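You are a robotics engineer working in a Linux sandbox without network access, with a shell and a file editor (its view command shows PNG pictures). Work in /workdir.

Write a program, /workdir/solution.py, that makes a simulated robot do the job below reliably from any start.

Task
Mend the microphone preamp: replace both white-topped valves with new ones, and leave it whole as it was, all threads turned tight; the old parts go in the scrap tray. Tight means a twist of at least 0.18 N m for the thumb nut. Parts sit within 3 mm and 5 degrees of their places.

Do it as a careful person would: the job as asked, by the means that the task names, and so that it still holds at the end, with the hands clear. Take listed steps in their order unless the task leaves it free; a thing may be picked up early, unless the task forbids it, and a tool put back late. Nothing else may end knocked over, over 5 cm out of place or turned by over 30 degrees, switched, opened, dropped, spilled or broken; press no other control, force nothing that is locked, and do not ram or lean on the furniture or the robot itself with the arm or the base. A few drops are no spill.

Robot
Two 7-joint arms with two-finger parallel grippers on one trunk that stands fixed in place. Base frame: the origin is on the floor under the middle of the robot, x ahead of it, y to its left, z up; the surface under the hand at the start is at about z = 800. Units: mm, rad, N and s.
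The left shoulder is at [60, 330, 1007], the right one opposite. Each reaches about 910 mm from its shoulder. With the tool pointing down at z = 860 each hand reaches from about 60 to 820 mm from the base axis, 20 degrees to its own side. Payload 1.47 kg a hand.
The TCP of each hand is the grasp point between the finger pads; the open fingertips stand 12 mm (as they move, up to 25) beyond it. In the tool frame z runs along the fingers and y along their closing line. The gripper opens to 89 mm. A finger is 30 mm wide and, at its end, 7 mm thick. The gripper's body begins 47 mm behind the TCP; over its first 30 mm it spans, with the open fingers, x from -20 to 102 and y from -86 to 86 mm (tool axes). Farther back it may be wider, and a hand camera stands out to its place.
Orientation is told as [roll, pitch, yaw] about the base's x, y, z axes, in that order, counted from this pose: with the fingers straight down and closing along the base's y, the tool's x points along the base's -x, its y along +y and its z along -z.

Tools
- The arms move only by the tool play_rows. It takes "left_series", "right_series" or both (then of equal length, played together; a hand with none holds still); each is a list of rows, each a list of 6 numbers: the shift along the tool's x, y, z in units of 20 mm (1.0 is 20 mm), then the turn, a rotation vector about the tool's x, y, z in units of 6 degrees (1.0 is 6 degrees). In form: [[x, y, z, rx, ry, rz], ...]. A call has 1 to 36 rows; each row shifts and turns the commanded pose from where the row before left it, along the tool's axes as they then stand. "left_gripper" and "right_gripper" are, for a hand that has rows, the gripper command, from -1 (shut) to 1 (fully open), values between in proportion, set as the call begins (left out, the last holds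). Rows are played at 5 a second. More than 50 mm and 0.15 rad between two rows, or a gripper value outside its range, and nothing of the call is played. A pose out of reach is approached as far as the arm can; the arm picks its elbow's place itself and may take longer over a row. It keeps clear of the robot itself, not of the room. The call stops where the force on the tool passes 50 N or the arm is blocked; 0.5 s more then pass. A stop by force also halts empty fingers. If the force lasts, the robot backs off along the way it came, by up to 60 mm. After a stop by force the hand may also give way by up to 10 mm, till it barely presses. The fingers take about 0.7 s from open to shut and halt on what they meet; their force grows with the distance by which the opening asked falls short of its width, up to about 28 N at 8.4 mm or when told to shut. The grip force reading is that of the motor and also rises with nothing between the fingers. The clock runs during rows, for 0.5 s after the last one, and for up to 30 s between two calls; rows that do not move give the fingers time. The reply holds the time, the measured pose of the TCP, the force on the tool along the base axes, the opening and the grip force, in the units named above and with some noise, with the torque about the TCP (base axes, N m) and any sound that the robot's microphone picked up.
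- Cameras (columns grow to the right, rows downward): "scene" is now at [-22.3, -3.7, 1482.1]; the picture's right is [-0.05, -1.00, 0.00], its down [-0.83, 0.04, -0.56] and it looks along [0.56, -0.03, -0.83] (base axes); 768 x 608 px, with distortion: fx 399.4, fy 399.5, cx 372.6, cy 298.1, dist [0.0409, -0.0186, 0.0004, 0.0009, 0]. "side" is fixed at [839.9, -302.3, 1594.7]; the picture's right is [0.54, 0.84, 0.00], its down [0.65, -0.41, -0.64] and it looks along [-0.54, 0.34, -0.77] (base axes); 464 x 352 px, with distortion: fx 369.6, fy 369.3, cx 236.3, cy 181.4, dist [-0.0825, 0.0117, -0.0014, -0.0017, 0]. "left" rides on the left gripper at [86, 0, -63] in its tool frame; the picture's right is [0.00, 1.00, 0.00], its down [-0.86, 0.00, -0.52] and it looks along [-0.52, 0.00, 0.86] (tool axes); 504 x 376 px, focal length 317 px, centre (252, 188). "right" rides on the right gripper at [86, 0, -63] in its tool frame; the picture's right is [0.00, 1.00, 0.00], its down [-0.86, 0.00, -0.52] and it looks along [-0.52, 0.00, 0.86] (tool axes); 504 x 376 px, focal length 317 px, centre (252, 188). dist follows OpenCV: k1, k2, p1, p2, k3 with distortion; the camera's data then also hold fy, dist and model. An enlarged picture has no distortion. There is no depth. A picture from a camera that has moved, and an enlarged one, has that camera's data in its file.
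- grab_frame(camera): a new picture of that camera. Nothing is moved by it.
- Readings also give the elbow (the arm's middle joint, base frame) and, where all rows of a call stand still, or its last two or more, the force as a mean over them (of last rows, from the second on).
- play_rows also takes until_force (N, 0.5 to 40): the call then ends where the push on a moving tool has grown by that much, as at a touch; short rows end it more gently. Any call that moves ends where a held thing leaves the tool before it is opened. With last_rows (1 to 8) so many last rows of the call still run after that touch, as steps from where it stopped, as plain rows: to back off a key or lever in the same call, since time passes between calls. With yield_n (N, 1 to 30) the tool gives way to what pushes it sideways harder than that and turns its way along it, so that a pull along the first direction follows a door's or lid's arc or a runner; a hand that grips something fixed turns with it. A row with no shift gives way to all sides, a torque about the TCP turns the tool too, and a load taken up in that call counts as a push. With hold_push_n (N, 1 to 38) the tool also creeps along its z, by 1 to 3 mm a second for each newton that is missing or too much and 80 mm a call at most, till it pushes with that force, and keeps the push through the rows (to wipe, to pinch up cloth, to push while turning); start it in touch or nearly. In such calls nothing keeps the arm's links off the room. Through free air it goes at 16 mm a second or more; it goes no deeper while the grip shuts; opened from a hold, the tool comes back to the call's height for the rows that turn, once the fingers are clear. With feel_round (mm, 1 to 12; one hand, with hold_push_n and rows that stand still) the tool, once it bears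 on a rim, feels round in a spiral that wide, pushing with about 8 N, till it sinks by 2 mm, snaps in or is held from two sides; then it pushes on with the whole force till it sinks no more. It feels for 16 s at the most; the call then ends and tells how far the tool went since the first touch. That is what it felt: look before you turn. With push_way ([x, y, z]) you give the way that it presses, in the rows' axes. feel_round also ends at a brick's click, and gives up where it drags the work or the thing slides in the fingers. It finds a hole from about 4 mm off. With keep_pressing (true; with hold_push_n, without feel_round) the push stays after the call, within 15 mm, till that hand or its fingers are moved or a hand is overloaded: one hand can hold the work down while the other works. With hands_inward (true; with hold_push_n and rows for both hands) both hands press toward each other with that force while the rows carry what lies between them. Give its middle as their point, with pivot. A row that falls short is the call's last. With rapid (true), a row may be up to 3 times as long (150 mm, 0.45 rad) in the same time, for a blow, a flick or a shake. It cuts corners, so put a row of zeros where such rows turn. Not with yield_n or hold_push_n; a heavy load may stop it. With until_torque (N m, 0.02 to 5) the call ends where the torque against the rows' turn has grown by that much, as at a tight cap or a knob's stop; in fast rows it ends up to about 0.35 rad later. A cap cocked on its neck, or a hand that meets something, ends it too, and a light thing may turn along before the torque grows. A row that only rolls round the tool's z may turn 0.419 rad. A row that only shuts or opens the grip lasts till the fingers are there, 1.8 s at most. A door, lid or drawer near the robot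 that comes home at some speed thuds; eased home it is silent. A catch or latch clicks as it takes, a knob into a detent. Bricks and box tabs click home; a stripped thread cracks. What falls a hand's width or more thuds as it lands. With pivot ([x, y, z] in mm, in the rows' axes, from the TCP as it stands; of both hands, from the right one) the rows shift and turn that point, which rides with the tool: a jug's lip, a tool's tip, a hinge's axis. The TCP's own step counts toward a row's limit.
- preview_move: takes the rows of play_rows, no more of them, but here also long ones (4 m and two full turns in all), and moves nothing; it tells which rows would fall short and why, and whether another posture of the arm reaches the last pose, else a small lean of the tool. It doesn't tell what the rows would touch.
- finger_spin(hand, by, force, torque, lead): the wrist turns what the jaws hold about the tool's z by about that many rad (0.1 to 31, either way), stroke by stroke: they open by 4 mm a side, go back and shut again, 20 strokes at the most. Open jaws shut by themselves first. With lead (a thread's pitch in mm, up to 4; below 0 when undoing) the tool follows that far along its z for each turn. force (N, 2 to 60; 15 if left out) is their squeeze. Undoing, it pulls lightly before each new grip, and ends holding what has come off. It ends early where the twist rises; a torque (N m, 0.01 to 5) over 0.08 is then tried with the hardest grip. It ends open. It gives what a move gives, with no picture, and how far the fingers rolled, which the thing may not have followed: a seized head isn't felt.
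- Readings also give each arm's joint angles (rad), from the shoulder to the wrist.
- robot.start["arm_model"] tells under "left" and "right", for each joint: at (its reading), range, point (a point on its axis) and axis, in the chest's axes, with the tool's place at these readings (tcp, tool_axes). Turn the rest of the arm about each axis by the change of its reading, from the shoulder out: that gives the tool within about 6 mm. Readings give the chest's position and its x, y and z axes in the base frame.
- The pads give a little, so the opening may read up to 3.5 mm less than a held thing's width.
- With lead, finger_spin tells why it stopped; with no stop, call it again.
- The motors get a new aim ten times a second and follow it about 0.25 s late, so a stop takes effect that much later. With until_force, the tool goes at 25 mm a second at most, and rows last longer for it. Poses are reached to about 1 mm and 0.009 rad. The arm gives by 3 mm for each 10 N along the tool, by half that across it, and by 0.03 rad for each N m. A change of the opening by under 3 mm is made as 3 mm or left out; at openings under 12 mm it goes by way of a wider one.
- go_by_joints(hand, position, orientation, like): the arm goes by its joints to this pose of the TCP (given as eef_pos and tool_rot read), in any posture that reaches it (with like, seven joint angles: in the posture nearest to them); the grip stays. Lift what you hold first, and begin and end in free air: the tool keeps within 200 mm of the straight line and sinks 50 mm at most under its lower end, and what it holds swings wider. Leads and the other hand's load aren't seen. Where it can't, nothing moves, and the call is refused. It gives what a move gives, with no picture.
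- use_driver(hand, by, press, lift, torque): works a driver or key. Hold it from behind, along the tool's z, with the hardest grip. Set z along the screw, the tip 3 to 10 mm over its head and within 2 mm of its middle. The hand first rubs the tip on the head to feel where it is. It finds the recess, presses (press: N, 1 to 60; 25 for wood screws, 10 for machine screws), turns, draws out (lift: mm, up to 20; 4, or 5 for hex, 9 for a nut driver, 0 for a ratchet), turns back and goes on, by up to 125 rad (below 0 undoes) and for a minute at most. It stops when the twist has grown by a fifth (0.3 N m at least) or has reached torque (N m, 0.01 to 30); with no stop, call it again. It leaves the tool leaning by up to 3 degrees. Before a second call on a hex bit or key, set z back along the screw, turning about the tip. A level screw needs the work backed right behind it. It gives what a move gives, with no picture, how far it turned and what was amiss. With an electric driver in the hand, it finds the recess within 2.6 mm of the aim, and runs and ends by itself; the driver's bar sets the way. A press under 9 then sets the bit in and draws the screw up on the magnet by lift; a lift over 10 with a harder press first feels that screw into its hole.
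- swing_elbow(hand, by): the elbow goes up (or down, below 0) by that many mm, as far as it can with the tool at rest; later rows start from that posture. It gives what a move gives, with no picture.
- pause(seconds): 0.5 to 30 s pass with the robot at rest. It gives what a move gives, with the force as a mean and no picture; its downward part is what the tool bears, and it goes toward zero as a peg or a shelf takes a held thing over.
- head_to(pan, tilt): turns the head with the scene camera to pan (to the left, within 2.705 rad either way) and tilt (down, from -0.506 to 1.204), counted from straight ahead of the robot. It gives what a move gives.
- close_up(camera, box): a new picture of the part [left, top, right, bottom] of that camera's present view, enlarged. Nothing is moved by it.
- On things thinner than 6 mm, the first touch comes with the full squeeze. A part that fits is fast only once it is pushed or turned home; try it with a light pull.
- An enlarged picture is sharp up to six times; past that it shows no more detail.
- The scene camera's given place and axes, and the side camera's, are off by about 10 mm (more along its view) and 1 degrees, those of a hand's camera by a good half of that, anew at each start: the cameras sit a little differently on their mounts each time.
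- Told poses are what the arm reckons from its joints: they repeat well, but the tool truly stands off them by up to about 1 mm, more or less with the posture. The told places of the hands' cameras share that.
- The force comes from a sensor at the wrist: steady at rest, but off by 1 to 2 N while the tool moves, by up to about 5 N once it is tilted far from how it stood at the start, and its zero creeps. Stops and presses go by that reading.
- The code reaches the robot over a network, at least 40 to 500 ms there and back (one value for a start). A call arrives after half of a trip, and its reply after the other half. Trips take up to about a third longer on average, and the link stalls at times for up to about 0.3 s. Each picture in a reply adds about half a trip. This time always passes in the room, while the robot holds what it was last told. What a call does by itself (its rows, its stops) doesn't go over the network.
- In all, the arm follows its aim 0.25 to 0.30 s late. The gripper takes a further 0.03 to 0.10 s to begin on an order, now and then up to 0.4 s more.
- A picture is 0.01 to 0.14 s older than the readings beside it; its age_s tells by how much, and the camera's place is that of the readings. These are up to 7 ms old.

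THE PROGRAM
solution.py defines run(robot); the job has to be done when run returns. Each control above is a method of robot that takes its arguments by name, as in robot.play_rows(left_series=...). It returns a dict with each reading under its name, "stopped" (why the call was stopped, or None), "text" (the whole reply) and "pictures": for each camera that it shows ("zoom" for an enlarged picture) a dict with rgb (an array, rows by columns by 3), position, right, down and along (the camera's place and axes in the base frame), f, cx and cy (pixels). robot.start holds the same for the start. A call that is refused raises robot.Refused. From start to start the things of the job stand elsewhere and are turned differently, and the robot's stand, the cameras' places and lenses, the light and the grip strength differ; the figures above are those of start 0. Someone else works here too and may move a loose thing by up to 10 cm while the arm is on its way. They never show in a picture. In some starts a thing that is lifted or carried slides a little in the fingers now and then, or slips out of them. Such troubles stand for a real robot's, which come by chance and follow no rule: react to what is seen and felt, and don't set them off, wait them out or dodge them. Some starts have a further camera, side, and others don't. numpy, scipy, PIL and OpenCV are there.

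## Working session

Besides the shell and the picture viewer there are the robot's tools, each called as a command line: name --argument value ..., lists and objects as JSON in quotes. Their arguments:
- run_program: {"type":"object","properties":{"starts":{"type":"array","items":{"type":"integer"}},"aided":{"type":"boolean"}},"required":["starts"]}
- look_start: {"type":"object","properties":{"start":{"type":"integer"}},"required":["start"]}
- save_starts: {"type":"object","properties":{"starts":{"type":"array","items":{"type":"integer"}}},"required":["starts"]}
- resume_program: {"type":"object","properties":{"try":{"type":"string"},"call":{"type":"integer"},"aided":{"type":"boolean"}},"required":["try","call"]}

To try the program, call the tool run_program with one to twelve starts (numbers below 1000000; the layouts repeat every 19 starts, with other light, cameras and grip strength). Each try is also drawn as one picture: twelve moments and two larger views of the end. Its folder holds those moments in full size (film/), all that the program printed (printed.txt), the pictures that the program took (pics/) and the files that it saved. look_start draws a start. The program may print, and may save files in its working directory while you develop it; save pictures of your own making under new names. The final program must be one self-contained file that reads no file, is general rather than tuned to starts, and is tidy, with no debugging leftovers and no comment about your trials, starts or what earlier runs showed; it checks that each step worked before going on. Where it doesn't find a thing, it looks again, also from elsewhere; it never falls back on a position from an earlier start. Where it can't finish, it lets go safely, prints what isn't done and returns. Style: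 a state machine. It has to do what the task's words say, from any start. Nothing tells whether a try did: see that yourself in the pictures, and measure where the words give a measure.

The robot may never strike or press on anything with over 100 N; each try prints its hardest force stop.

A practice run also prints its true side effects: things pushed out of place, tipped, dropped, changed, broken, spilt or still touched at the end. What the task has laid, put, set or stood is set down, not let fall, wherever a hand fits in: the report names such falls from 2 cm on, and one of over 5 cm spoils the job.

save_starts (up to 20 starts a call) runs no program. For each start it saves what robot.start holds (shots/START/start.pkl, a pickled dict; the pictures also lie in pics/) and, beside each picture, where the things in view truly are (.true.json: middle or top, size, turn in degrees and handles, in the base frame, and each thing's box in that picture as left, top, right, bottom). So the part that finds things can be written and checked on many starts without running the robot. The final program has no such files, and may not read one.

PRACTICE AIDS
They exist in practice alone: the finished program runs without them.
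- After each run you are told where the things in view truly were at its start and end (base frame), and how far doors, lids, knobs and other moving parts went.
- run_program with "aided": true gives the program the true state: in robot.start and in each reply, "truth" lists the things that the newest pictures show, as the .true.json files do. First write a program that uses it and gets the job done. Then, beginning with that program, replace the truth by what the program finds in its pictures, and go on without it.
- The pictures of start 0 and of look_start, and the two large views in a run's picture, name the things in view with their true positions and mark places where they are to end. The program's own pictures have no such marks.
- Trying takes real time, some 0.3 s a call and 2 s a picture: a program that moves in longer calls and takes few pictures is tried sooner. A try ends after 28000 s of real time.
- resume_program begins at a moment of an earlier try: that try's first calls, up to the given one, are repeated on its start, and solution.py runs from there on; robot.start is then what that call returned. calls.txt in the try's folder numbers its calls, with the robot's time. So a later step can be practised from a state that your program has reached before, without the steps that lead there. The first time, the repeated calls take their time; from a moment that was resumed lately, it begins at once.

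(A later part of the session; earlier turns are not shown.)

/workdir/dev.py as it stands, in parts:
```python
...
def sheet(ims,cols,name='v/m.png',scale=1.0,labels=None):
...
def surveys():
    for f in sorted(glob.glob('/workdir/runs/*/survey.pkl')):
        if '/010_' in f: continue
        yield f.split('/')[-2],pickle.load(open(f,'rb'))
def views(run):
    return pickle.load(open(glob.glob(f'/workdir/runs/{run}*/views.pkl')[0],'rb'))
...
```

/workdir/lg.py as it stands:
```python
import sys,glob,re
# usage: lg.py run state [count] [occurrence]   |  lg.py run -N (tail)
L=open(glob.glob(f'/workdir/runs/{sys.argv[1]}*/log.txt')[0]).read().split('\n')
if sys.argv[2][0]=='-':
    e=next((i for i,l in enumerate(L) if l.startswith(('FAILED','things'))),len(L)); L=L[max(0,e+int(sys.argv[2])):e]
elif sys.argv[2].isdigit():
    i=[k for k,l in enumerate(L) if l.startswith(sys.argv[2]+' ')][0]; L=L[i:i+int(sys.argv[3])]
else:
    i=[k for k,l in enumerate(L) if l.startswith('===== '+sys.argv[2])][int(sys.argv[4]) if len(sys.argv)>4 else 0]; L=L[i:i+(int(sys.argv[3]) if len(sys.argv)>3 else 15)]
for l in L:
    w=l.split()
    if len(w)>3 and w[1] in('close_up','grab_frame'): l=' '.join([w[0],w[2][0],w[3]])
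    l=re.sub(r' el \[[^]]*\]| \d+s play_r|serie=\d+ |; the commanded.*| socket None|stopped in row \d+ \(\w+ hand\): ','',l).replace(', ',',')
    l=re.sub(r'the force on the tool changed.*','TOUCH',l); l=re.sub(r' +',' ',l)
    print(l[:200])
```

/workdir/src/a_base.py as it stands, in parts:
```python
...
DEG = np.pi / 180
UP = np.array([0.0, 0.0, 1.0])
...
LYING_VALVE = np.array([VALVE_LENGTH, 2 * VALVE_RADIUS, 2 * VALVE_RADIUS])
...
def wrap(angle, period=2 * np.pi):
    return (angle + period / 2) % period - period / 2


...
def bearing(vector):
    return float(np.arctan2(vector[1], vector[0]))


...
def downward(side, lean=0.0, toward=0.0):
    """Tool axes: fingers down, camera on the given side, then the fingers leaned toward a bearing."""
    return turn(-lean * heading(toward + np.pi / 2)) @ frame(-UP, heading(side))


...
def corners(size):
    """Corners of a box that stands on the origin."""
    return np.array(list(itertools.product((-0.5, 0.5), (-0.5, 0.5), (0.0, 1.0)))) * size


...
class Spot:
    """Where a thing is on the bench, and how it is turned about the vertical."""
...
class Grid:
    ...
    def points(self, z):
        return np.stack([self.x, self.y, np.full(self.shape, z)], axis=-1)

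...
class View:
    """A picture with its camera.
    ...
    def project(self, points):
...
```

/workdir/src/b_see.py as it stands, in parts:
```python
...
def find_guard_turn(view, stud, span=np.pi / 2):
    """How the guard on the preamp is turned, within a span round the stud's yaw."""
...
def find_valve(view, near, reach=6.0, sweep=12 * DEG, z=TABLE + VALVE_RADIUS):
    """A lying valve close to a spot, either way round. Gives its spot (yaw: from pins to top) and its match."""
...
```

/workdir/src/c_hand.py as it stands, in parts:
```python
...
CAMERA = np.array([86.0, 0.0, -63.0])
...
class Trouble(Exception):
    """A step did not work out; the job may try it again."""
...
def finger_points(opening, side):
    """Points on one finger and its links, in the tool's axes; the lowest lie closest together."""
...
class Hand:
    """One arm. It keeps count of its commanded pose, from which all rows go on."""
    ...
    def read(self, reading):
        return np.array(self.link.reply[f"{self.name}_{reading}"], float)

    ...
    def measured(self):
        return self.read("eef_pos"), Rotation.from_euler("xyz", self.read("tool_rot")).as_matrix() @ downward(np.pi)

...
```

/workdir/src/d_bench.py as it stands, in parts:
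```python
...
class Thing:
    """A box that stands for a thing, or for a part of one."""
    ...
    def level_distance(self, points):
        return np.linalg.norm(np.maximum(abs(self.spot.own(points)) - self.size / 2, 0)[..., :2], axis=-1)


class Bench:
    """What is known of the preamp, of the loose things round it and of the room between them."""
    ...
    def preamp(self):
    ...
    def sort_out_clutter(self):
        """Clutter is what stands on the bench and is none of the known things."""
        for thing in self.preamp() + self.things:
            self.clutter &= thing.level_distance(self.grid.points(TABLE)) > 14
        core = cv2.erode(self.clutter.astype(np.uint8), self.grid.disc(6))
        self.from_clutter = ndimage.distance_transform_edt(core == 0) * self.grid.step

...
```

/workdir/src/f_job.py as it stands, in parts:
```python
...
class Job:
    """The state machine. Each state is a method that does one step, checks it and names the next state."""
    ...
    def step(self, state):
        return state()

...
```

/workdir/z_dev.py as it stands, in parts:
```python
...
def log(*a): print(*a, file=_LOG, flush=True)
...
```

```bash
cd /workdir && python lg.py 018_start41 hand_over 48; echo; python lg.py 018_start43 -8;  echo; python lg.py 018_start44 -7; echo; python lg.py 018_start45 -7; echo; python lg.py 018_start49 -14
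```

```text
===== hand_over socket -27.0
128 l [589.1,-0.0,941.1] w 21.2 F [-0.7,0.1,0.5] 
 HELD valve [19.1 0.1 16.1] tilt 40 lean 40 yaw 14 c [589.0,-25.0,941.0]
129 l [589.2,0.2,941.3] w 21.2 F [-0.7,0.0,0.5] 
 HELD valve [19.2 0.2 16.4] tilt 40 lean 40 yaw 14 c [589.0,-25.0,941.0]
130 l [589.1,1.2,940.0] w 21.2 F [-0.6,-0.2,0.7] 
 HELD valve [19.4 0.1 16.1] tilt 40 lean 40 yaw 14 c [589.0,-24.0,940.0]
131 r gripp=-0.01 [588.6,-103.6,1036.7] w 43.6 F [1.3,-0.2,-0.8] 
132 r #33
133 r [589.0,-67.9,994.4] w 43.6 F [1.3,-0.2,-0.7] 
134 r [588.8,-68.3,993.2] w 43.6 F [1.4,-0.1,-0.7] 
135 r force=4.0 [588.5,-39.0,958.6] w 43.6 F [1.2,-0.1,-0.8] 
136 r gripp=-1.0 [588.3,-38.7,958.7] w 21.2 F [1.3,0.0,-0.6] 
137 l gripp=-0.1 [588.9,1.1,940.2] w 39.6 F [-0.9,-0.2,0.7] 
138 l [588.4,47.0,994.4] w 39.6 F [-0.8,-0.3,1.0] 
139 l gripp=1.0 [290.1,400.8,1099.5] w 88.8 F [-0.3,0.6,-0.1] 
140 566s go_by_ l [290.1,400.8,1099.3] w 88.8 F [-0.2,0.5,0.1] 
===== insert socket -27.0
141 r [461.8,-47.4,952.3] w 20.8 F [0.3,-0.1,-0.5] 
 HELD valve [ 1.1 -0.2 23.3] tilt 0 lean 0 yaw 13 c [463.0,-47.0,929.0]
142 r #34
143 r [461.9,-52.2,925.2] w 20.8 F [0.5,-0.1,-0.4] 
 HELD valve [ 1. 0. 24.2] tilt 0 lean 0 yaw 13 c [463.0,-52.0,901.0]
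144 r [463.1,-51.1,926.1] w 20.8 F [0.4,-0.2,-0.5] 
 HELD valve [ 0.9 -0.1 24.1] tilt 0 lean 0 yaw 13 c [464.0,-51.0,902.0]
145 r force=2.5 [463.0,-50.9,914.8] w 20.8 F [0.4,-0.1,0.1] TOUCH
 HELD valve [ 0.9 0.1 23.8] tilt 0 lean 0 yaw 13 c [464.0,-51.0,891.0]
146 r force=2.5 [463.1,-50.8,914.8] w 20.8 F [0.4,-0.1,0.1] TOUCH
 HELD valve [ 0.9 0.2 23.8] tilt 0 lean 0 yaw 13 c [464.0,-51.0,891.0]
147 r [463.2,-50.6,917.0] w 20.8 F [0.6,-0.2,-0.5] 
 HELD valve [ 0.7 0.4 24. ] tilt 0 lean 0 yaw 13 c [464.0,-51.0,893.0]
148 r [461.6,-47.1,916.8] w 20.8 F [0.5,-0.3,-0.5] 
 HELD valve [ 1.3 0.2 23.8] tilt 0 lean 0 yaw 13 c [463.0,-47.0,893.0]
149 r [462.6,-46.4,918.1] w 20.8 F [0.6,-0.2,-0.4] 
 HELD valve [ 1.6 -0.3 24.1] tilt 1 lean 0 yaw 13 c [464.0,-46.0,894.0]
150 r force=2.5 [462.5,-45.9,914.6] w 20.8 F [0.5,0.0,0.2] TOUCH
 HELD valve [ 0.7 0.1 23.6] tilt 1 lean 0 yaw 13 c [463.0,-46.0,891.0]
151 r force=2.5 [462.3,-46.9,914.8] w 20.8 F [0.1,-0.2,0.7] TOUCH
 HELD valve [ 0.9 0.1 23.8] tilt 1 lean 1 yaw 13 c [463.0,-47.0,891.0]
152 r n=4 [462.6,-46.0,914.7] w 20.8 F [-0.5,0.4,3.9] 
 HELD valve [ 1.5 0.2 23.7] tilt 1 lean 0 yaw 13 c [464.0,-46.0,891.0]
153 r [462.6,-45.9,914.7] w 20.8 F [0.2,0.0,2.3] 
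 HELD valve [ 1.5 0.2 23.7] tilt 1 lean 0 yaw 13 c [464.0,-46.0,891.0]
154 r [462.2,-46.7,914.8] w 20.8 F [0.3,0.2,0.4] 
 HELD valve [ 0.9 0.3 23.8] tilt 1 lean 0 yaw 13 c [463.0,-47.0,891.0]
155 r [462.4,-46.7,917.0] w 20.8 F [0.4,-0.2,-0.4] 
 HELD valve [ 0.7 0.3 24. ] tilt 1 lean 0 yaw 13 c [463.0,-47.0,893.0]
156 r [464.4,-46.3,917.8] w 20.8 F [0.4,-0.1,-0.3] 

===== hand_over socket 69.0
187 l [520.0,114.6,917.7] w 21.5 F [0.3,-0.7,1.9] 
 HELD valve [23.4 0.1 24.2] tilt 50 lean 50 yaw 0 c [520.0,81.0,920.0]
188 l [520.0,114.6,917.8] w 21.5 F [0.3,-0.7,1.9] 
 HELD valve [23.3 0.1 24.3] tilt 50 lean 50 yaw 0 c [520.0,81.0,920.0]
189 l [519.7,114.6,916.6] w 21.5 F [0.0,0.0,2.0] 
 HELD valve [23.5 -0.2 24.2] tilt 50 lean 50 yaw 0 c [520.0,81.0,919.0]
190 r gripp=-0.01 [494.9,-30.5,1007.7] w 44.5 F [0.2,-1.0,-0.1] the arm was blocked (forearm on something outside)

153 r gripp=-0.19 [386.4,-144.4,907.8] w 35.9 F [0.4,0.8,0.3] 
154 r [383.7,-145.6,951.6] w 35.9 F [0.4,0.7,0.2] 
155 r gripp=0.57 [385.7,-144.7,987.4] w 69.9 F [0.2,0.8,0.5] 
156 r #35
===== choose socket -27.0
===== pick socket 69.0
157 r gripp=0.57 [686.1,-148.4,879.4] w 70.5 F [0.5,1.0,0.3] 

237 r #39
===== choose socket 69.0
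===== fetch_guard socket 69.0
238 r gripp=0.57 [796.2,-114.1,959.0] w 69.4 F [0.6,1.1,0.7] 
239 r #40
240 r #41
241 r gripp=0.48 [831.8,-113.7,900.0] w 65.5 F [0.7,0.8,0.5] 

===== scrap socket 69.0
113 l [421.8,142.3,914.5] w 22.1 F [-0.1,-0.3,0.7] 
 HELD old valve [ 2.1 0.7 24.9] tilt 31 lean 30 yaw 1 c [426.0,156.0,894.0]
114 l #30
115 l [421.9,142.1,878.8] w 22.1 F [0.2,-0.3,0.8] 
 HELD old valve [ 2.1 0.5 25.3] tilt 31 lean 30 yaw 1 c [426.0,156.0,858.0]
116 l [421.9,142.1,878.9] w 22.1 F [0.1,-0.3,0.9] 
 HELD old valve [ 2.1 0.5 25.3] tilt 31 lean 30 yaw 1 c [426.0,156.0,858.0]
117 l force=2.5 [422.3,141.5,873.6] w 21.6 F [-0.1,-0.5,0.8] TOUCH
 HELD old valve [ 2.6 0. 25.3] tilt 31 lean 30 yaw 1 c [426.0,156.0,853.0]
118 l force=2.5 [422.4,141.6,873.4] w 21.6 F [0.0,-0.2,0.7] TOUCH
 HELD old valve [ 2.6 -0.1 25.1] tilt 31 lean 30 yaw 1 c [426.0,156.0,853.0]
119 l [421.3,142.4,877.1] w 21.6 F [0.0,-0.5,0.5] 
 HELD old valve [ 1.6 0.2 25.3] tilt 31 lean 30 yaw 1 c [425.0,156.0,856.0]
```

```bash
cd /workdir && cat > held.py <<'E'
import sys,glob,re,numpy as np
for f in sorted(glob.glob(f'runs/{sys.argv[1]}*/log.txt')):
    st='';last='';segs=[]
    for l in open(f):
        if l.startswith('====='): st=l.split()[1]
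        elif 'HELD' in l:
            m=re.search(r'HELD (.*) \[(.*?)\] tilt (\S+) lean (\S+) yaw (\S+) c (.*)',l); p=np.array(m[2].split(),float); h=last.split()[3]
            key=(m[1],h); n=int(last.split()[0])
            if segs and segs[-1][0]==key and n-segs[-1][2]<5: segs[-1][1].append((p,m[3],m[4])); segs[-1][2]=n
            else: segs.append([key,[(p,m[3],m[4])],n])
        elif l[0].isdigit(): last=l
    print(f[5:-8],'; '.join(f"{k[0][:3]}{k[1]} {np.rint(v[0][0]).astype(int).tolist()}>{np.rint(v[-1][0]).astype(int).tolist()} t{v[-1][1]}/{v[-1][2]}".replace(', ',',') for k,v,n in segs))
E
python held.py 018
python - <<'E'
import glob,re,collections
for f in sorted(glob.glob('/workdir/runs/018*/log.txt')):
    mx=collections.defaultdict(lambda:(0,))
    for l in open(f):
        if l.startswith('====='): st=l.split()[1]
        m=re.search(r' (r) .*el \[(.*?)\]',l)
        if m:
            e=eval(m[2])
            if e[2]>mx[st][0]: mx[st]=(e[2],e[0],e[1])
    print(f[-15:-8],{k[:6]:v for k,v in mx.items() if v[0]>1200})
E
```

```text
018_start39 nutl [0,0,18]>[-1,1,18] t0/0; guar [-7,0,36]>[-8,0,35] t0/12; oldl [-2,0,24]>[-1,0,23] t30/30; oldl [-2,0,24]>[-1,0,24] t30/30; vall [-12,0,21]>[-12,0,21] t89/21; vall [20,0,23]>[20,0,23] t50/50; valr [0,0,25]>[0,0,25] t0/0
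018_start41 nutl [1,0,22]>[0,0,21] t1/0; gual [-2,0,36]>[-1,0,36] t0/0; oldl [-1,-1,24]>[-1,0,23] t30/30; oldl [-2,0,24]>[-2,-1,23] t29/30; vall [20,0,16]>[19,0,16] t40/40; valr [1,0,23]>[1,0,26] t4/0
018_start43 nutl [-1,-1,22]>[0,1,22] t0/0; gual [-2,0,36]>[-2,0,36] t0/0; oldl [-1,0,24]>[-1,0,24] t30/30; oldr [0,0,24]>[0,0,24] t30/30; vall [23,0,17]>[23,-1,17] t45/45; valr [1,0,22]>[1,0,23] t0/0; vall [24,0,24]>[24,0,24] t50/50
018_start44 nutl [0,0,22]>[0,0,22] t1/0; gual [1,0,37]>[1,0,36] t0/0; oldl [0,0,25]>[0,0,25] t29/30; oldl [1,0,24]>[1,0,23] t30/30; vall [22,0,17]>[21,0,17] t45/45; valr [1,0,24]>[1,0,24] t0/0
018_start45 nutl [-1,0,22]>[1,-1,22] t1/0; guar [-18,0,29]>[-17,0,29] t0/36; oldl [0,1,24]>[0,-1,24] t31/30; oldl [-1,0,25]>[-1,0,25] t30/30; valr [-27,-1,17]>[-27,-1,17] t45/45; vall [0,1,22]>[1,0,22] t0/0; vall [21,1,17]>[21,-1,17] t45/45; valr [0,0,24]>[0,0,24] t0/0
018_start46 nutl [0,0,23]>[0,0,22] t0/0; guar [0,0,36]>[0,0,36] t0/0; oldl [2,1,25]>[1,0,24] t30/30; oldl [1,1,25]>[1,0,25] t29/30
018_start48 nutl [0,0,20]>[-1,0,21] t1/0; guar [3,0,36]>[2,-1,36] t0/0; oldl [1,0,25]>[2,0,24] t30/30; oldl [1,-1,24]>[2,0,24] t30/30; vall [23,0,16]>[22,1,17] t45/45; valr [0,0,23]>[0,-1,23] t0/1; valr [18,1,23]>[19,1,23] t40/40; vall [1,0,25]>[1,0,25] t0/0; guar [2,-1,37]>[2,0,36] t0/0
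018_start49 nutl [0,0,22]>[0,0,21] t1/0; guar [-9,0,34]>[-9,0,34] t0/24; oldl [2,0,25]>[1,0,24] t30/30; oldl [2,0,25]>[2,0,25] t31/30
018_start50 nutl [0,0,23]>[0,0,22] t1/0; guar [-24,0,40]>[-26,0,39] t0/36; oldl [-2,0,24]>[-1,0,24] t30/30; oldl [-2,0,25]>[-1,0,24] t30/30
018_start51 nutl [0,0,23]>[-1,0,23] t1/0; guar [-13,-1,32]>[-14,0,33] t0/24; oldl [-1,1,25]>[-2,0,25] t30/30; oldl [-2,0,24]>[-3,0,24] t30/30; vall [19,0,17]>[22,0,16] t44/45; valr [-1,0,22]>[-1,0,22] t0/0; vall [-18,1,30]>[-20,2,29] t50/50; valr [2,-1,22]>[2,0,22] t1/1; gual [-13,0,34]>[-13,0,34] t0/24; nutl [0,0,21]>[0,1,21] t0/0
start39 {'calibr': (1303, 45, -361), 'lift_g': (1215, 41, -117), 'hand_o': (1276, 92, -207), 'insert': (1233, 67, -136)}
start41 {'calibr': (1303, 53, -358), 'hand_o': (1262, 165, -222), 'insert': (1286, 86, -228)}
start43 {'calibr': (1302, 27, -351), 'pull': (1236, 64, -140), 'scrap': (1292, 37, -248), 'pick': (1224, -144, -314), 'hand_o': (1299, 106, -308), 'insert': (1275, 21, -206)}
start44 {'calibr': (1304, 83, -326), 'hand_o': (1263, 31, -181), 'insert': (1222, -40, -150)}
start45 {'calibr': (1303, 52, -363), 'hand_o': (1284, 85, -223), 'insert': (1218, 162, -146)}
start46 {'calibr': (1300, 104, -296), 'lift_g': (1240, 35, -145)}
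start48 {'calibr': (1299, 39, -377), 'lift_g': (1265, 77, -182), 'hand_o': (1263, 88, -181), 'insert': (1224, 44, -127), 'fit_gu': (1270, 81, -194)}
start49 {'calibr': (1302, 98, -311), 'lift_g': (1218, -8, -133)}
start50 {'calibr': (1301, 33, -368), 'lift_g': (1252, -59, -208), 'inspec': (1212, -72, -500)}
start51 {'calibr': (1304, 63, -340), 'hand_o': (1286, 80, -227), 'insert': (1238, 76, -143)}
```

```bash
cd /workdir && grep -v HELD runs/018_start48/log.txt | grep -A9 -E "===== (stow_nut|fetch_nut)" | cut -c1-330; grep -v HELD runs/018_start50/log.txt | grep -B8 "^FAILED" | cut -c1-420; sed -n 157p runs/018_start44/calls.txt | cut -c1-600
```

```text
===== stow_nut socket None
60 291s play_r l serie=35 [360.6, -233.5, 851.4] w 26.1 F [0.2, 0.6, 0.9] el [214, 154, 1191]   
61 292s play_r l serie=2 [360.4, -233.6, 851.4] w 26.1 F [0.1, 0.3, 0.9] el [214, 154, 1191]   
62 294s play_r l serie=30 force=2.5 [361.0, -233.3, 836.2] w 26.1 F [-0.1, 1.4, -0.2] el [217, 151, 1185]   stopped in row 7 (left hand): the force on the tool changed by as much as was asked; the commanded pose now lies on the row's line
63 296s play_r l serie=28 force=2.5 [360.4, -233.0, 834.8] w 26.1 F [0.1, 1.1, 0.6] el [217, 151, 1185]   stopped in row 7 (left hand): the force on the tool changed by as much as was asked; the commanded pose now lies on the row's line
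64 298s play_r l serie=25 force=2.5 [360.5, -232.9, 834.0] w 26.1 F [0.0, 1.0, 0.2] el [217, 151, 1185]   stopped in row 5 (left hand): the force on the tool changed by as much as was asked; the commanded pose now lies on the row's line
65 300s play_r l serie=3 gripp=-0.01 [360.3, -234.0, 833.9] w 44.5 F [-0.1, 0.2, -0.1] el [217, 151, 1185]   
66 301s play_r l serie=4 [360.8, -234.2, 874.2] w 44.5 F [0.0, 0.1, -0.1] el [210, 156, 1196]   
===== lift_guard socket None
67 306s play_r l serie=21 gripp=1.0 [290.5, 399.6, 1100.5] w 88.9 F [-0.1, 0.1, -0.1] el [-117, 328, 1247]   
--
===== fetch_nut socket 69.0
227 650s play_r r serie=14 gripp=1.0 [240.2, -330.9, 1098.4] w 88.5 F [0.0, -0.6, -0.3] el [-125, -188, 1192]   
228 650s go_by_ r  [240.3, -330.7, 1098.4] w 88.5 F [0.0, -0.8, -0.3] el [-116, -171, 1187]   
229 656s play_r l serie=21 gripp=0.57 [360.3, -233.5, 889.6] w 69.4 F [0.1, 0.1, -0.3] el [240, 172, 1182]   
230 close_up left #43 microppre[497.0,-117.0,869.0]y-177.0t0 valvegua[497.0,-93.0,889.0]y-178.0t0 silverval[469.0,-94.0,884.0]y-178.0t0 silverval[523.0,-92.0,884.0]y-177.0t0 silverval[565.0,-90.0,884.0]y165.0t0 thumbnut[359.0,-227.0,807.0]y102.0t0 white-val[384.0,19.0,814.0]y0.0t90 white-val[324.0,16.0,814.0]y0.0t90
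FAILED Traceback (most recent call last):
  File "solution.py", line 1587, in run
    try: job.run()
         ~~~~~~~^^
  File "solution.py", line 1203, in run
124 close_up left #32 microppre[415.0,-19.0,869.0]y180.0t0 valvegua[736.0,23.0,837.0]y-105.0t0 silverval[592.0,26.0,811.0]y-91.0t90 silverval[590.0,93.0,811.0]y32.0t90 thumbnut[463.0,171.0,807.0]y-37.0t0 white-val[386.0,118.0,814.0]y0.0t90 white-val[341.0,122.0,814.0]y160.0t90 valvehol[500.0,120.0,808.0]y180.0t0 scraptra[355.0,120.0,815.0]y-180.0t0
125 496s play_r l serie=6 gripp=-0.24 [593.3, 45.9, 858.0] w 33.9 F [-0.5, 0.1, -0.9] el [241, 246, 1228]   
126 497s play_r l serie=2 [593.3, 45.8, 858.1] w 33.9 F [-0.6, 0.2, -0.7] el [241, 246, 1228]   
127 499s play_r l serie=2 [595.2, 45.0, 857.0] w 34.5 F [-0.5, -0.2, -0.7] el [244, 245, 1226]   
128 501s play_r l serie=9 force=4.0 [595.0, 45.1, 828.1] w 34.5 F [-0.2, -0.2, -0.8] el [251, 242, 1217]   
129 504s play_r l serie=4 gripp=-1.0 [594.9, 45.2, 827.8] w 0.0 F [0.0, -0.2, -0.8] el [251, 242, 1217]   
130 505s play_r l serie=3 gripp=-0.24 [594.9, 45.2, 827.8] w 33.9 F [-0.2, -0.1, -0.9] el [251, 242, 1217]   
131 507s play_r l serie=4 [594.9, 45.1, 868.1] w 33.9 F [-0.2, 0.0, -0.8] el [241, 247, 1227]   
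FAILED Traceback (most recent call last):
157 445.3 s play_rows
```

```bash
cd /workdir && grep -l feel_round old/* runs/*/solution.py 2>/dev/null | head; python - <<'E'
import pickle,numpy as np
np.set_printoptions(precision=2,suppress=True,linewidth=170)
s=pickle.load(open('shots/19/start.pkl','rb'))
for h in('left','right'):
    m=s['arm_model'][h]
    for k in m: print(h,k,np.array(m[k]).round(2).tolist())
E
sed -n 150,160p runs/018_start44/calls.txt; tail -3 runs/018_start44/calls.txt
```

```text
old/ex6.py
runs/007_start0/solution.py
left at [0.9, -0.33, -0.27, 1.61, -0.09, 1.84, -2.52]
left range [[-3.05, 3.05], [-2.02, 2.06], [-3.05, 3.05], [-0.05, 3.16], [-3.05, 3.05], [-1.66, 3.11], [-3.05, 3.05]]
left point [[60.0, 330.0, 0.0], [60.0, 330.0, 0.0], [2.0, 403.5, 277.6], [42.6, 374.6, 293.8], [297.9, 199.7, 459.9], [297.9, 199.7, 459.9], [359.7, 155.3, 362.9]]
left axis [[0.0, 0.0, -1.0], [0.78, 0.62, 0.0], [0.2, -0.25, -0.95], [0.6, 0.8, -0.09], [-0.78, 0.56, -0.27], [0.58, 0.81, -0.0], [-0.0, 0.0, 1.0]]
150 430.8 s grab_frame
151 437.2 s play_rows
152 437.3 s grab_frame
153 438.4 s play_rows
154 438.6 s grab_frame
155 439.6 s play_rows
156 439.8 s grab_frame
157 445.3 s play_rows
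158 445.4 s close_up
159 446.9 s play_rows
160 447.9 s play_rows
194 496.1 s play_rows
195 496.2 s close_up
196 501.0 s play_rowsTraceback (most recent call last):
  File "<stdin>", line 6, in <module>
numpy._core._exceptions._UFuncOutputCastingError: Cannot cast ufunc 'multiply' output from dtype('float64') to dtype('bool') with casting rule 'same_kind'
```

```bash
cd /workdir && cat > z_dev.py <<'E'


# ---- development hooks
import pickle, traceback, re as _re, io as _io, glob as _glob
np.set_printoptions(precision=1, suppress=True, linewidth=170)
SPY_HELD = False
_LOG = open('log.txt', 'w'); _VIEWS = []; _STATES = {}; _NOW = dict(state='', job=None)
def log(*a): print(*a, file=_LOG, flush=True)
def _truth(rep):
    return ' '.join(f"{t['name'].split()[0][:6]}{t['name'].split()[-1][:3]}{[round(float(c)) for c in t['centre']]}y{t.get('yaw')}t{t.get('tilt')}".replace(' ', '')
                    for t in rep.get('truth', []) if 'centre' in t and any(k in t['name'] for k in ('topped', 'nut', 'guard', 'tray', 'valve holder', 'microphone')))
class _Spy:
    def __init__(self, robot): self._r = robot; self.start = robot.start; self.Refused = robot.Refused; self.n = 0; self.last_truth = None; self.last = None
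    def __getattr__(self, name):
        def f(**k):
            self.n += 1
            try: rep = getattr(self._r, name)(**k)
            except self._r.Refused as e:
                log(self.n, name, 'REFUSED', e); self.n -= 1; raise
            h = k.get('hand') or k.get('camera') or ('left' if 'left_series' in k else 'right')
            opts = {a: (len(b) if 'series' in a else round(b, 2) if isinstance(b, float) else b) for a, b in k.items() if a not in ('position', 'orientation', 'like', 'hand', 'camera')}
            if name in ('grab_frame', 'close_up'): log(self.n, name, h, f'#{len(_VIEWS)}', _truth(rep))
            elif name == 'preview_move': log(self.n, name, rep['text'][:200])
            elif h + '_eef_pos' in rep:
                self.last = rep
                log(self.n, f"{rep['time']:.0f}s", name[:6], h[0], ' '.join(f"{a.split('_')[-1][:5]}={b}" for a, b in opts.items()), rep[h + '_eef_pos'], 'w', rep[h + '_gripper_width'], 'F', rep[h + '_force'], 'el', [int(e) for e in rep[h + '_elbow']],
                    rep.get('fingers rolled', ''), ' '.join(_re.findall(r'heard: .*', rep['text'])), (rep['stopped'] or '')[:160], 'q', [round(q, 2) for q in rep[h + '_joint angles']])
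            self.last_truth = rep.get('truth')
            job = _NOW['job']
            if SPY_HELD and name == 'play_rows' and job and self.start.get('truth'):
                hand = getattr(job, h)
                if hand.load is not None:
                    self.n += 1
                    T = [t for t in self._r.grab_frame(camera=h).get('truth', []) if 'centre' in t and hand.load.name.split()[-1].replace('valve', 'topped') in t['name']]
                    p = np.array(rep[h + '_eef_pos']); A = Rotation.from_euler("xyz", rep[h + '_tool_rot']).as_matrix() @ downward(np.pi)
                    if T:
                        t = min(T, key=lambda t: np.linalg.norm(t['centre'] - p)); log('   HELD', hand.load.name, (t['centre'] - p) @ A, 'tilt', t['tilt'], 'lean', round(np.arccos(min(1, -A[2, 2])) / DEG), 'yaw', round(wrap(t['yaw'] * DEG - bearing(A[:, 1]) + np.pi / 2) / DEG), 'c', t['centre'])
            return rep
        return f
_view = Hand.view
def _keep(self, target=None, reach=None):
    v = _view(self, target, reach)
    _VIEWS.append(dict(state=_NOW['state'], hand=self.name, picture=v.picture, mount=self.mount.copy(), blinds=[cv2.convexHull(np.float32(v.project(b)), returnPoints=False).ravel() for b in v.blinds], target=target, stud=(self.bench.stud.x, self.bench.stud.y, self.bench.stud.yaw), pose=self.measured(), truth=self.link.robot.last_truth, opening=self.opening, call=self.link.robot.n))
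    _VIEWS[-1]['blinds'] = [b[i] for b, i in zip(v.blinds, _VIEWS[-1]['blinds'])]
    return v
Hand.view = _keep
class _P(pickle.Pickler):
    def persistent_id(self, o): return 'robot' if isinstance(o, _Spy) else None
class _U(pickle.Unpickler):
    def persistent_load(self, i): return self.robot
    def find_class(self, m, n): return globals()[n] if n in globals() and 'numpy' not in m else super().find_class(m, n)
_step = Job.step
def _logged(self, state):
    n = self.link.robot.n
    _NOW['state'] = state.__name__; log('=====', state.__name__, 'socket', self.socket, 'call', n)
    keep = self.link.reply; self.link.reply = {k: v for k, v in keep.items() if k not in ('pictures', 'truth')}
    b = _io.BytesIO(); _P(b).dump(self); self.link.reply = keep
    import zlib; _STATES.setdefault(n, (state.__name__, zlib.compress(b.getvalue(), 1)))
    return _step(self, state)
Job.step = _logged
_init = Trouble.__init__
def _noted(self, *a):
    Exception.__init__(self, *a); log('TROUBLE', *a)
Trouble.__init__ = _noted
def load_job(run, call, robot):
    import zlib
    name, data = pickle.load(open(_glob.glob(f'/workdir/runs/{run}*/states.pkl')[0], 'rb'))[call]
    u = _U(_io.BytesIO(zlib.decompress(data))); u.robot = robot
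    return u.load(), name
def run(robot):
    spy = _Spy(robot)
    try:
        if robot.start['time'] > 0:
            run_name, call = open('/workdir/resume.txt').read().split()[:2]
            spy.start = dict(pickle.load(open('/workdir/shots/19/start.pkl', 'rb')), truth=robot.start.get('truth'))
            job, name = load_job(run_name, int(call), spy); spy.n = int(call); _NOW['job'] = job
            if 'EXPERIMENT' in globals(): return EXPERIMENT(job)
            state = getattr(job, name)
            while state is not None: state = job.step(state)
        else:
            job = _NOW['job'] = Job(spy); job.run()
    except Exception as e:
        print('FAILED in', _NOW['state'], repr(e)); log('FAILED', traceback.format_exc())
    finally:
        log('things', [(t.name, t.spot.xy, round(t.spot.yaw / DEG)) for t in _NOW['job'].bench.things])
        pickle.dump(_VIEWS, open('views.pkl', 'wb')); pickle.dump(_STATES, open('states.pkl', 'wb'))
E
sed -i "s/l=re.sub(r' el /l=re.sub(r' q \\\\[.*| el /" lg.py; grep -n "el " lg.py; grep -n -B3 -A12 feel_round old/ex6.py | head -60; grep -h -i -E "felt|spiral|sank|since" runs/007_start0/printed.txt | cut -c1-300 | head
```

```text
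13:    l=re.sub(r' q \[.*| el \[[^]]*\]| \d+s play_r|serie=\d+ |; the commanded.*| socket None|stopped in row \d+ \(\w+ hand\): ','',l).replace(', ',',')
19-        print('OFFSET', dx, dy, n, fr)
20-        A.settle(S + [dx, dy, 921], R)
21-        rd('above', b.last)
22:        rep = A.play([[0.] * 6] * 4, hold_push_n=n, feel_round=fr)
23-        rd('feel', rep)
24-        if dx == 0 and dy == 0: print(rep['text']); print(list(rep))
25-        rd('pause', b.call('pause', seconds=0.5))
26-        A.sync()
27-        pull()
    feel 336.8 [460.7, -42.4, 911.1] [-0.016, 0.0, 0.004] F [0.0, -0.3, 0.7] T [0.03, -0.01, 0.02] [([460.0, -43.0, 885.0], 8)] stopped in row 4 (left hand): it sank and bears again, or is held from two sides; the commanded pose is now the measured one the left tool went since the first touch: [3.9,
the left tool went since the first touch: [3.9, 2.1, -5.4]
stopped in row 4 (left hand): it sank and bears again, or is held from two sides; the commanded pose is now the measured one
['stopped', 'text', 'time', 'left_eef_pos', 'left_tool_rot', 'left_force', 'left_mean force', 'left_wrist_torque', 'left_gripper_width', 'left_grasp_force', 'left_joint angles', 'left_elbow', 'right_eef_pos', 'right_tool_rot', 'right_force', 'right_mean force', 'right_wrist_torque', 'right_gripper_w
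    feel 366.9 [459.9, -43.8, 912.4] [0.008, -0.002, -0.016] F [2.1, 1.9, 7.9] T [0.15, -0.03, 0.04] [([459.0, -44.0, 887.0], 7)] None the left tool went since the first touch: [1.9, 0.0, -3.6]
    feel 385.9 [458.4, -43.5, 909.7] [-0.002, -0.011, -0.005] F [0.5, -0.2, 0.5] T [-0.04, 0.05, 0.0] [([458.0, -44.0, 885.0], 5)] stopped in row 4 (left hand): it sank and bears again, or is held from two sides; the commanded pose is now the measured one the left tool went since the first touch: [3
    feel 406.1 [458.8, -43.7, 909.4] [0.007, -0.007, 0.004] F [0.2, 0.0, 1.6] T [0.01, 0.03, 0.0] [([458.0, -44.0, 885.0], 5)] stopped in row 4 (left hand): it sank and bears again, or is held from two sides; the commanded pose is now the measured one the left tool went since the first touch: [2.1, 
    feel 436.0 [455.4, -43.5, 908.0] [0.0, -0.002, -0.024] F [0.9, -0.2, 0.3] T [0.05, 0.05, 0.0] [([456.0, -44.0, 884.0], 0)] stopped in row 4 (left hand): it sank and bears again, or is held from two sides; the commanded pose is now the measured one the left tool went since the first touch: [-3.4,
```

```bash
cd /workdir && cat > t5.py <<'E'
from dev import *
ims=[];lab=[]
for run in ('018_start48','018_start51','016_start28'):
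    for k,d in enumerate(views(run)):
        if d['state'] in('inspect','lift_guard','fetch_guard','fit_guard'): ims.append(cv2.resize(d['picture']['rgb'],(504,376))); lab.append(f"{run[-2:]} #{k} {d['state']}")
sheet(ims,5,labels=lab,scale=0.75)
E
python t5.py
```

```text
(no output)
```

View /workdir/v/m.png

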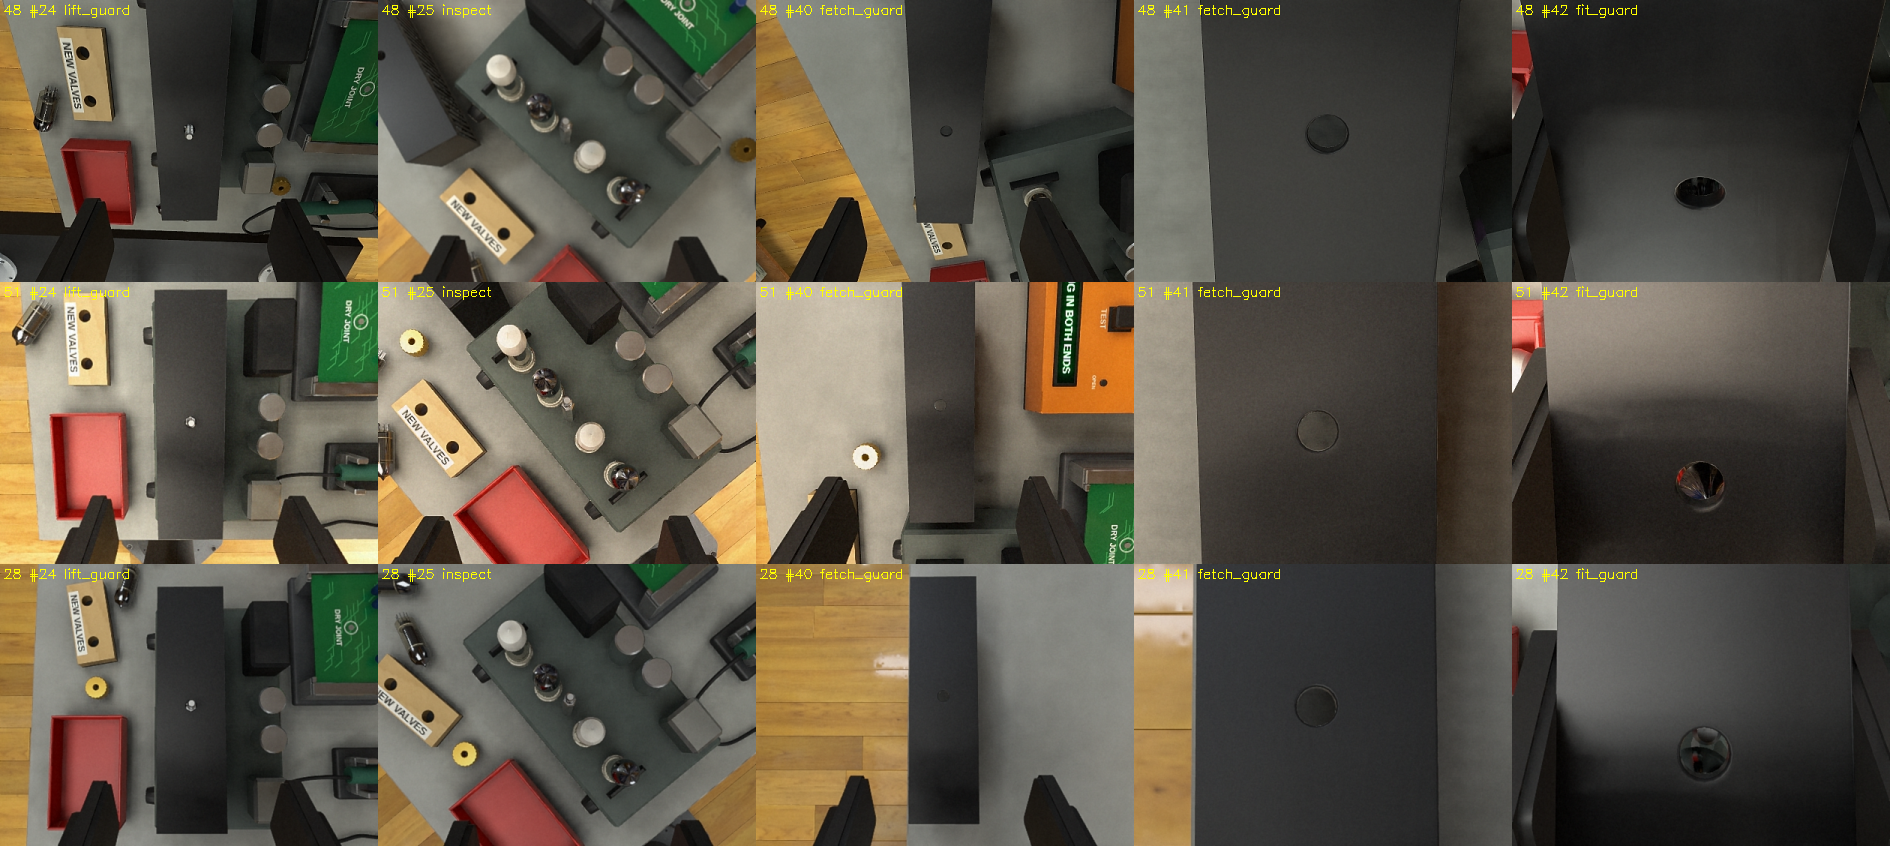

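```bash
cd /workdir && cat > t5.py <<'E'
from dev import *
ims=[];lab=[]
for run in ('018_start41','018_start48','018_start45'):
    n=0
    for k,d in enumerate(views(run)):
        if d['state'] in('hand_over','insert','pull') and n<(4 if '41' in run else 5) and not (d['state']=='pull' and '41' not in run): ims.append(cv2.resize(d['picture']['rgb'],(504,376))); lab.append(f"{run[-2:]} #{k} {d['state']}"); n+=1
sheet(ims,5,labels=lab,scale=0.7)
E
python t5.py
```

```text
(no output)
```

View /workdir/v/m.png

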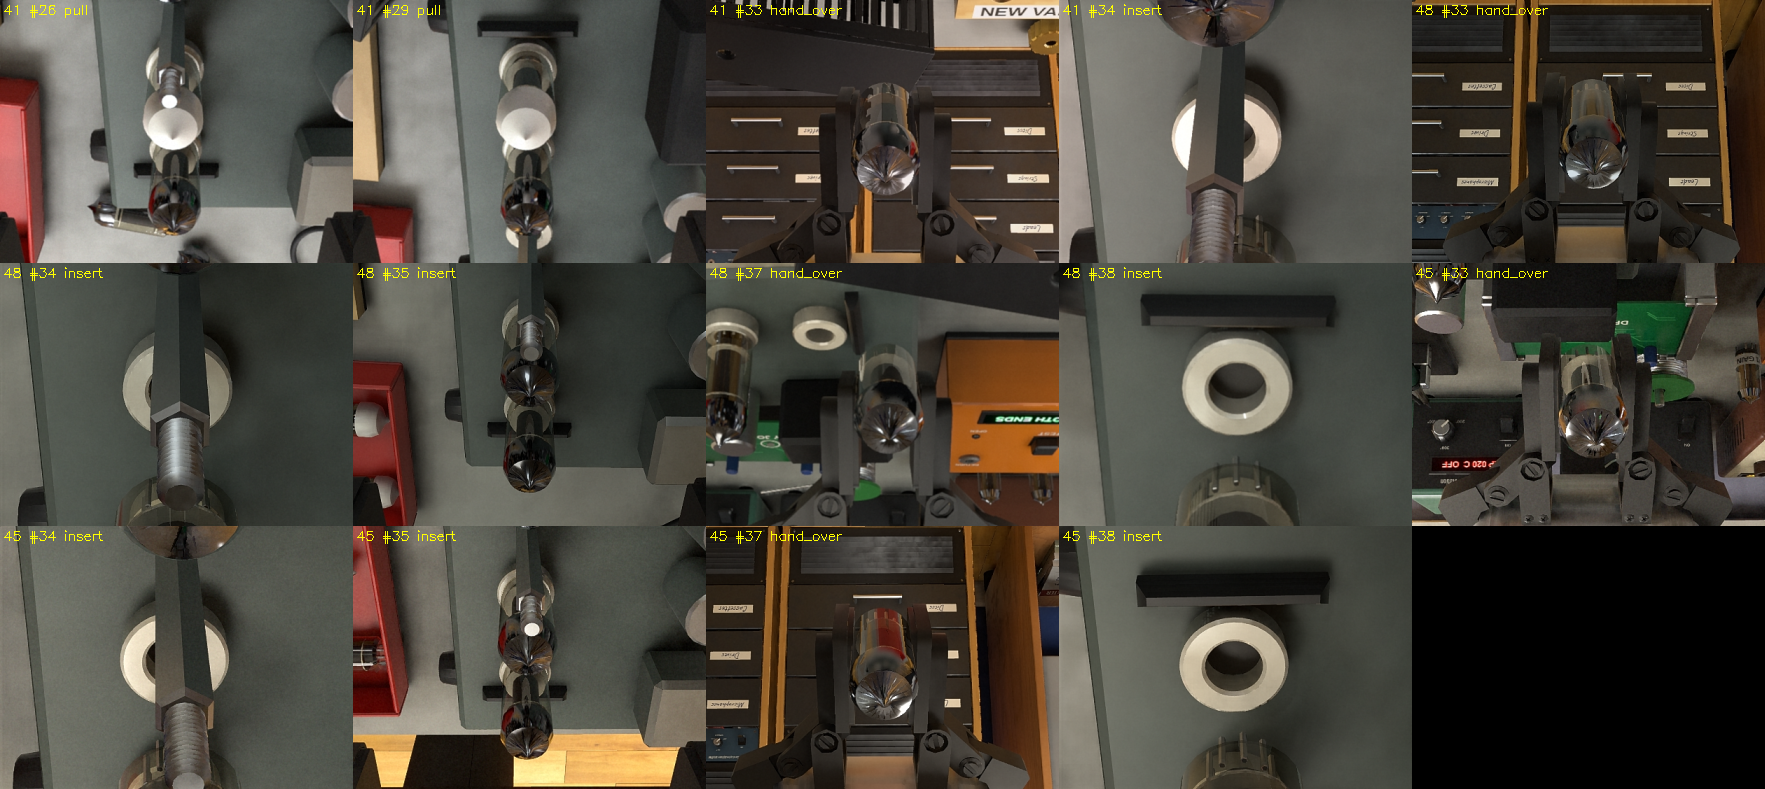

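```bash
cd /workdir && tail -4 runs/018_start43/calls.txt; cat src/[a-c]_*.py > solution.py; cat >> solution.py <<'E'
def run(robot):
    np.set_printoptions(precision=2, suppress=True, linewidth=170)
    import pickle
    s=robot.start
    def sh(r): print(r['right_eef_pos'],r['right_tool_rot'],np.array(r['right_joint angles']),r['right_elbow'],r.get('stopped'))
    sh(s)
    if s['right_eef_pos'][0]>600:
        for by in (40,-80,-40): sh(robot.swing_elbow(hand='right',by=by))
        print(robot.preview_move(right_series=[[0,0.5,0,0,0,0]])['text']); print(robot.preview_move(right_series=[[0,-0.5,0,0,0,0]])['text'])
    else:
        for by in (-40,-40,-40): sh(robot.swing_elbow(hand='right',by=by))
E
```

```text
248 568.1 s grab_frame
249 569.2 s play_rows
250 569.4 s grab_frame
251 575.4 s play_rows
```

resume_program --try "018_start44" --call 196

```text
start 44: the program ran to its end; ended at 505 s after 5 calls; force stops 0; side effects: none; picture: runs/019_start44/film.png
truly, at the start (base frame, mm): microphone preamp middle [415.0, -169.0, 869.0], turned -180.0 degrees; valve guard middle [415.0, -144.0, 889.0], turned -180.0 degrees; silver-topped valve middle [460.0, 28.0, 811.0], turned 40.0 degrees; silver-topped valve middle [686.0, -158.0, 810.0], turned -18.0 degrees; thumb nut middle [415.0, -144.0, 934.0], turned -180.0 degrees; scrap tray top [355.0, -30.0, 803.0], turned 180.0 degrees; scrap tray middle [355.0, -30.0, 815.0], turned 180.0 degrees; soldering iron middle [352.0, -402.0, 841.0], turned -90.0 degrees; soldering iron cord middle [297.0, -370.0, 809.0]; circuit board middle [510.0, -320.0, 850.0], turned -180.0 degrees; soldering iron rest middle [350.0, -400.0, 825.0], turned -90.0 degrees; circuit board holder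 middle [510.0, -320.0, 823.0], turned -180.0 degrees
truly, at the end (base frame, mm): microphone preamp middle [415.0, -168.0, 869.0], turned -180.0 degrees; valve guard middle [617.0, -35.0, 837.0], turned -150.0 degrees; silver-topped valve middle [388.0, -144.0, 884.0], turned -180.0 degrees; silver-topped valve middle [686.0, -158.0, 810.0], turned -18.0 degrees; silver-topped valve middle [346.0, -144.0, 884.0], turned -180.0 degrees; thumb nut middle [471.0, -36.0, 807.0], turned -116.0 degrees; white-topped valve middle [384.0, -33.0, 814.0], turned 0.0 degrees; white-topped valve middle [323.0, -34.0, 814.0], turned -22.0 degrees; scrap tray top [355.0, -30.0, 803.0], turned 180.0 degrees; valve holder middle [615.0, -141.0, 808.0], turned 174.0 degrees; lead tester test button middle [710.0, -290.0, 856.0], slid to -0.0 (shut 0.0, open 3.0); lead tester middle [710.0, -295.0, 826.0], turned -180.0 degrees; red lead first plug middle [841.0, -264.0, 807.0], turned -180.0 degrees; circuit board middle [510.0, -320.0, 850.0], turned -180.0 degrees; circuit board holder middle [510.0, -320.0, 823.0], turned -180.0 degrees; solder wire reel middle [540.0, -418.0, 831.0], turned -90.0 degrees
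truly, parts that move: lead tester test button slides from 0 (shut) to 3 (open) mm: -0 at the start, -0 to -0 on the way, -0 at the end; tip temperature knob turns from 0 (shut) to 270 (open) degrees: 0 at the start, 0 to 0 on the way, 0 at the end; soldering station power switch turns from 0 (shut) to 48 (open) degrees: -0 at the start, -0 to -0 on the way, -0 at the end
[686.2, -148.3, 879.6] [0.009, 0.185, 1.246] [-2.28 -1.24  1.78  0.96  1.01  1.65  1.82] [281.1, -148.9, 1089.8] None
[686.3, -148.2, 880.0] [0.009, 0.183, 1.246] [-2.35 -1.07  2.14  0.99  0.67  1.5   1.92] [281.0, -167.0, 1123.1] None
[686.0, -148.1, 879.1] [0.007, 0.185, 1.246] [-2.28 -1.46  1.37  0.94  1.41  1.84  1.76] [287.0, -143.0, 1050.1] None
[686.0, -148.1, 879.5] [0.009, 0.185, 1.244] [-2.35 -1.64  0.99  0.94  1.79  2.04  1.77] [298.0, -152.0, 1016.0] None
every row is in reach
every row is in reach
```

```bash
cd /workdir && cat > mkb.py <<'E'
from dev import *
def blinds(v):
    A=np.stack([-(v['down']*0.8557+v['along']*0.5175),v['right'],-0.5175*v['down']+0.8557*v['along']],1); p=v['position']-A@CAMERA
    return [(finger_points(89,sd)[:-9,None]+corners(np.full(3,8.))-4*UP).reshape(-1,3)@A.T+p for sd in(-1,1)]
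def survey_views():
  for n,d in surveys():
    m,xy=d['cal']['left']; T=list(d['truth'].values())
    V={k:View(p,m,blinds(p)) for k,p in d['views']}; S=[V[k] for k in V if k[0]=='s']
    stud=Spot(*xy); stud.yaw=find_guard_turn(V['left6'],stud)
    yield int(n.split('start')[1]),stud,S,T,V
if __name__=='__main__':
  B={}
  for n,stud,S,T,V in survey_views():
    b=Bench(); b.stud=stud; spots=b.read(S)
    vs=[t for t in T if 'topped valve' in t['name'] and t.get('tilt',0)>45]; rank=[]
    for i,t in enumerate(vs):
        k=int(np.argmin([np.linalg.norm(s.xy-t['centre'][:2]) for s in spots])); rank.append((k,round(np.linalg.norm(spots[k].xy-t['centre'][:2]))))
        b.things.append(Thing('valve',LYING_VALVE,find_valve(V[f'v{i}'],spots[k],8,20*DEG)[0] if f'v{i}' in V else spots[k]))
    b.sort_out_clutter(); B[n%19]=b; print(n%19,len(spots),rank,[t.name[0] for t in b.things],end='; ')
  pickle.dump(B,open('benches.pkl','wb'))
E
time python mkb.py
cat > maps.py <<'E'
from dev import *
def draw(b,extra=()):
    im=np.dstack([b.bare*150+(b.from_clutter==0)*100,b.bare*150,b.bare*150]).astype(float); P=b.grid.points(0)
    for th in b.preamp()+b.things: im[th.level_distance(P)==0]=(255,255,255) if th.name=='valve' else (0,90,255)
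    for th in extra: im[th.level_distance(P)==0]=(0,200,0) if th.name=='guard' else (255,200,0)
    return im[::-1,::-1]
if __name__=='__main__':
    B=pickle.load(open('benches.pkl','rb')); sheet([draw(B[k]) for k in sorted(B)],7,labels=sorted(B),scale=0.8)
E
python maps.py
```

```text
0 9 [(1, 1), (0, 1)] ['t', 'h', 'v', 'v']; 2 11 [(0, 2), (1, 6)] ['t', 'h', 'v', 'v']; 3 14 [(1, 1), (0, 2)] ['t', 'h', 'v', 'v']; 4 15 [(0, 1), (1, 1)] ['t', 'h', 'v', 'v']; 5 9 [(1, 1), (0, 1)] ['t', 'h', 'v', 'v']; 7 13 [(0, 1), (1, 2)] ['t', 'h', 'v', 'v']; 9 13 [(0, 1), (1, 1)] ['t', 'h', 'v', 'v']; 11 9 [(1, 3), (0, 1)] ['t', 'h', 'v', 'v']; 14 10 [(0, 0), (1, 1)] ['t', 'h', 'v', 'v']; 16 10 [(0, 1), (1, 0)] ['t', 'h', 'v', 'v']; 17 14 [(0, 2), (1, 2)] ['t', 'h', 'v', 'v']; 18 12 [(0, 1), (1, 1)] ['t', 'h', 'v', 'v']; 
real	1m47.473s
user	1m44.120s
sys	0m0.832s
```

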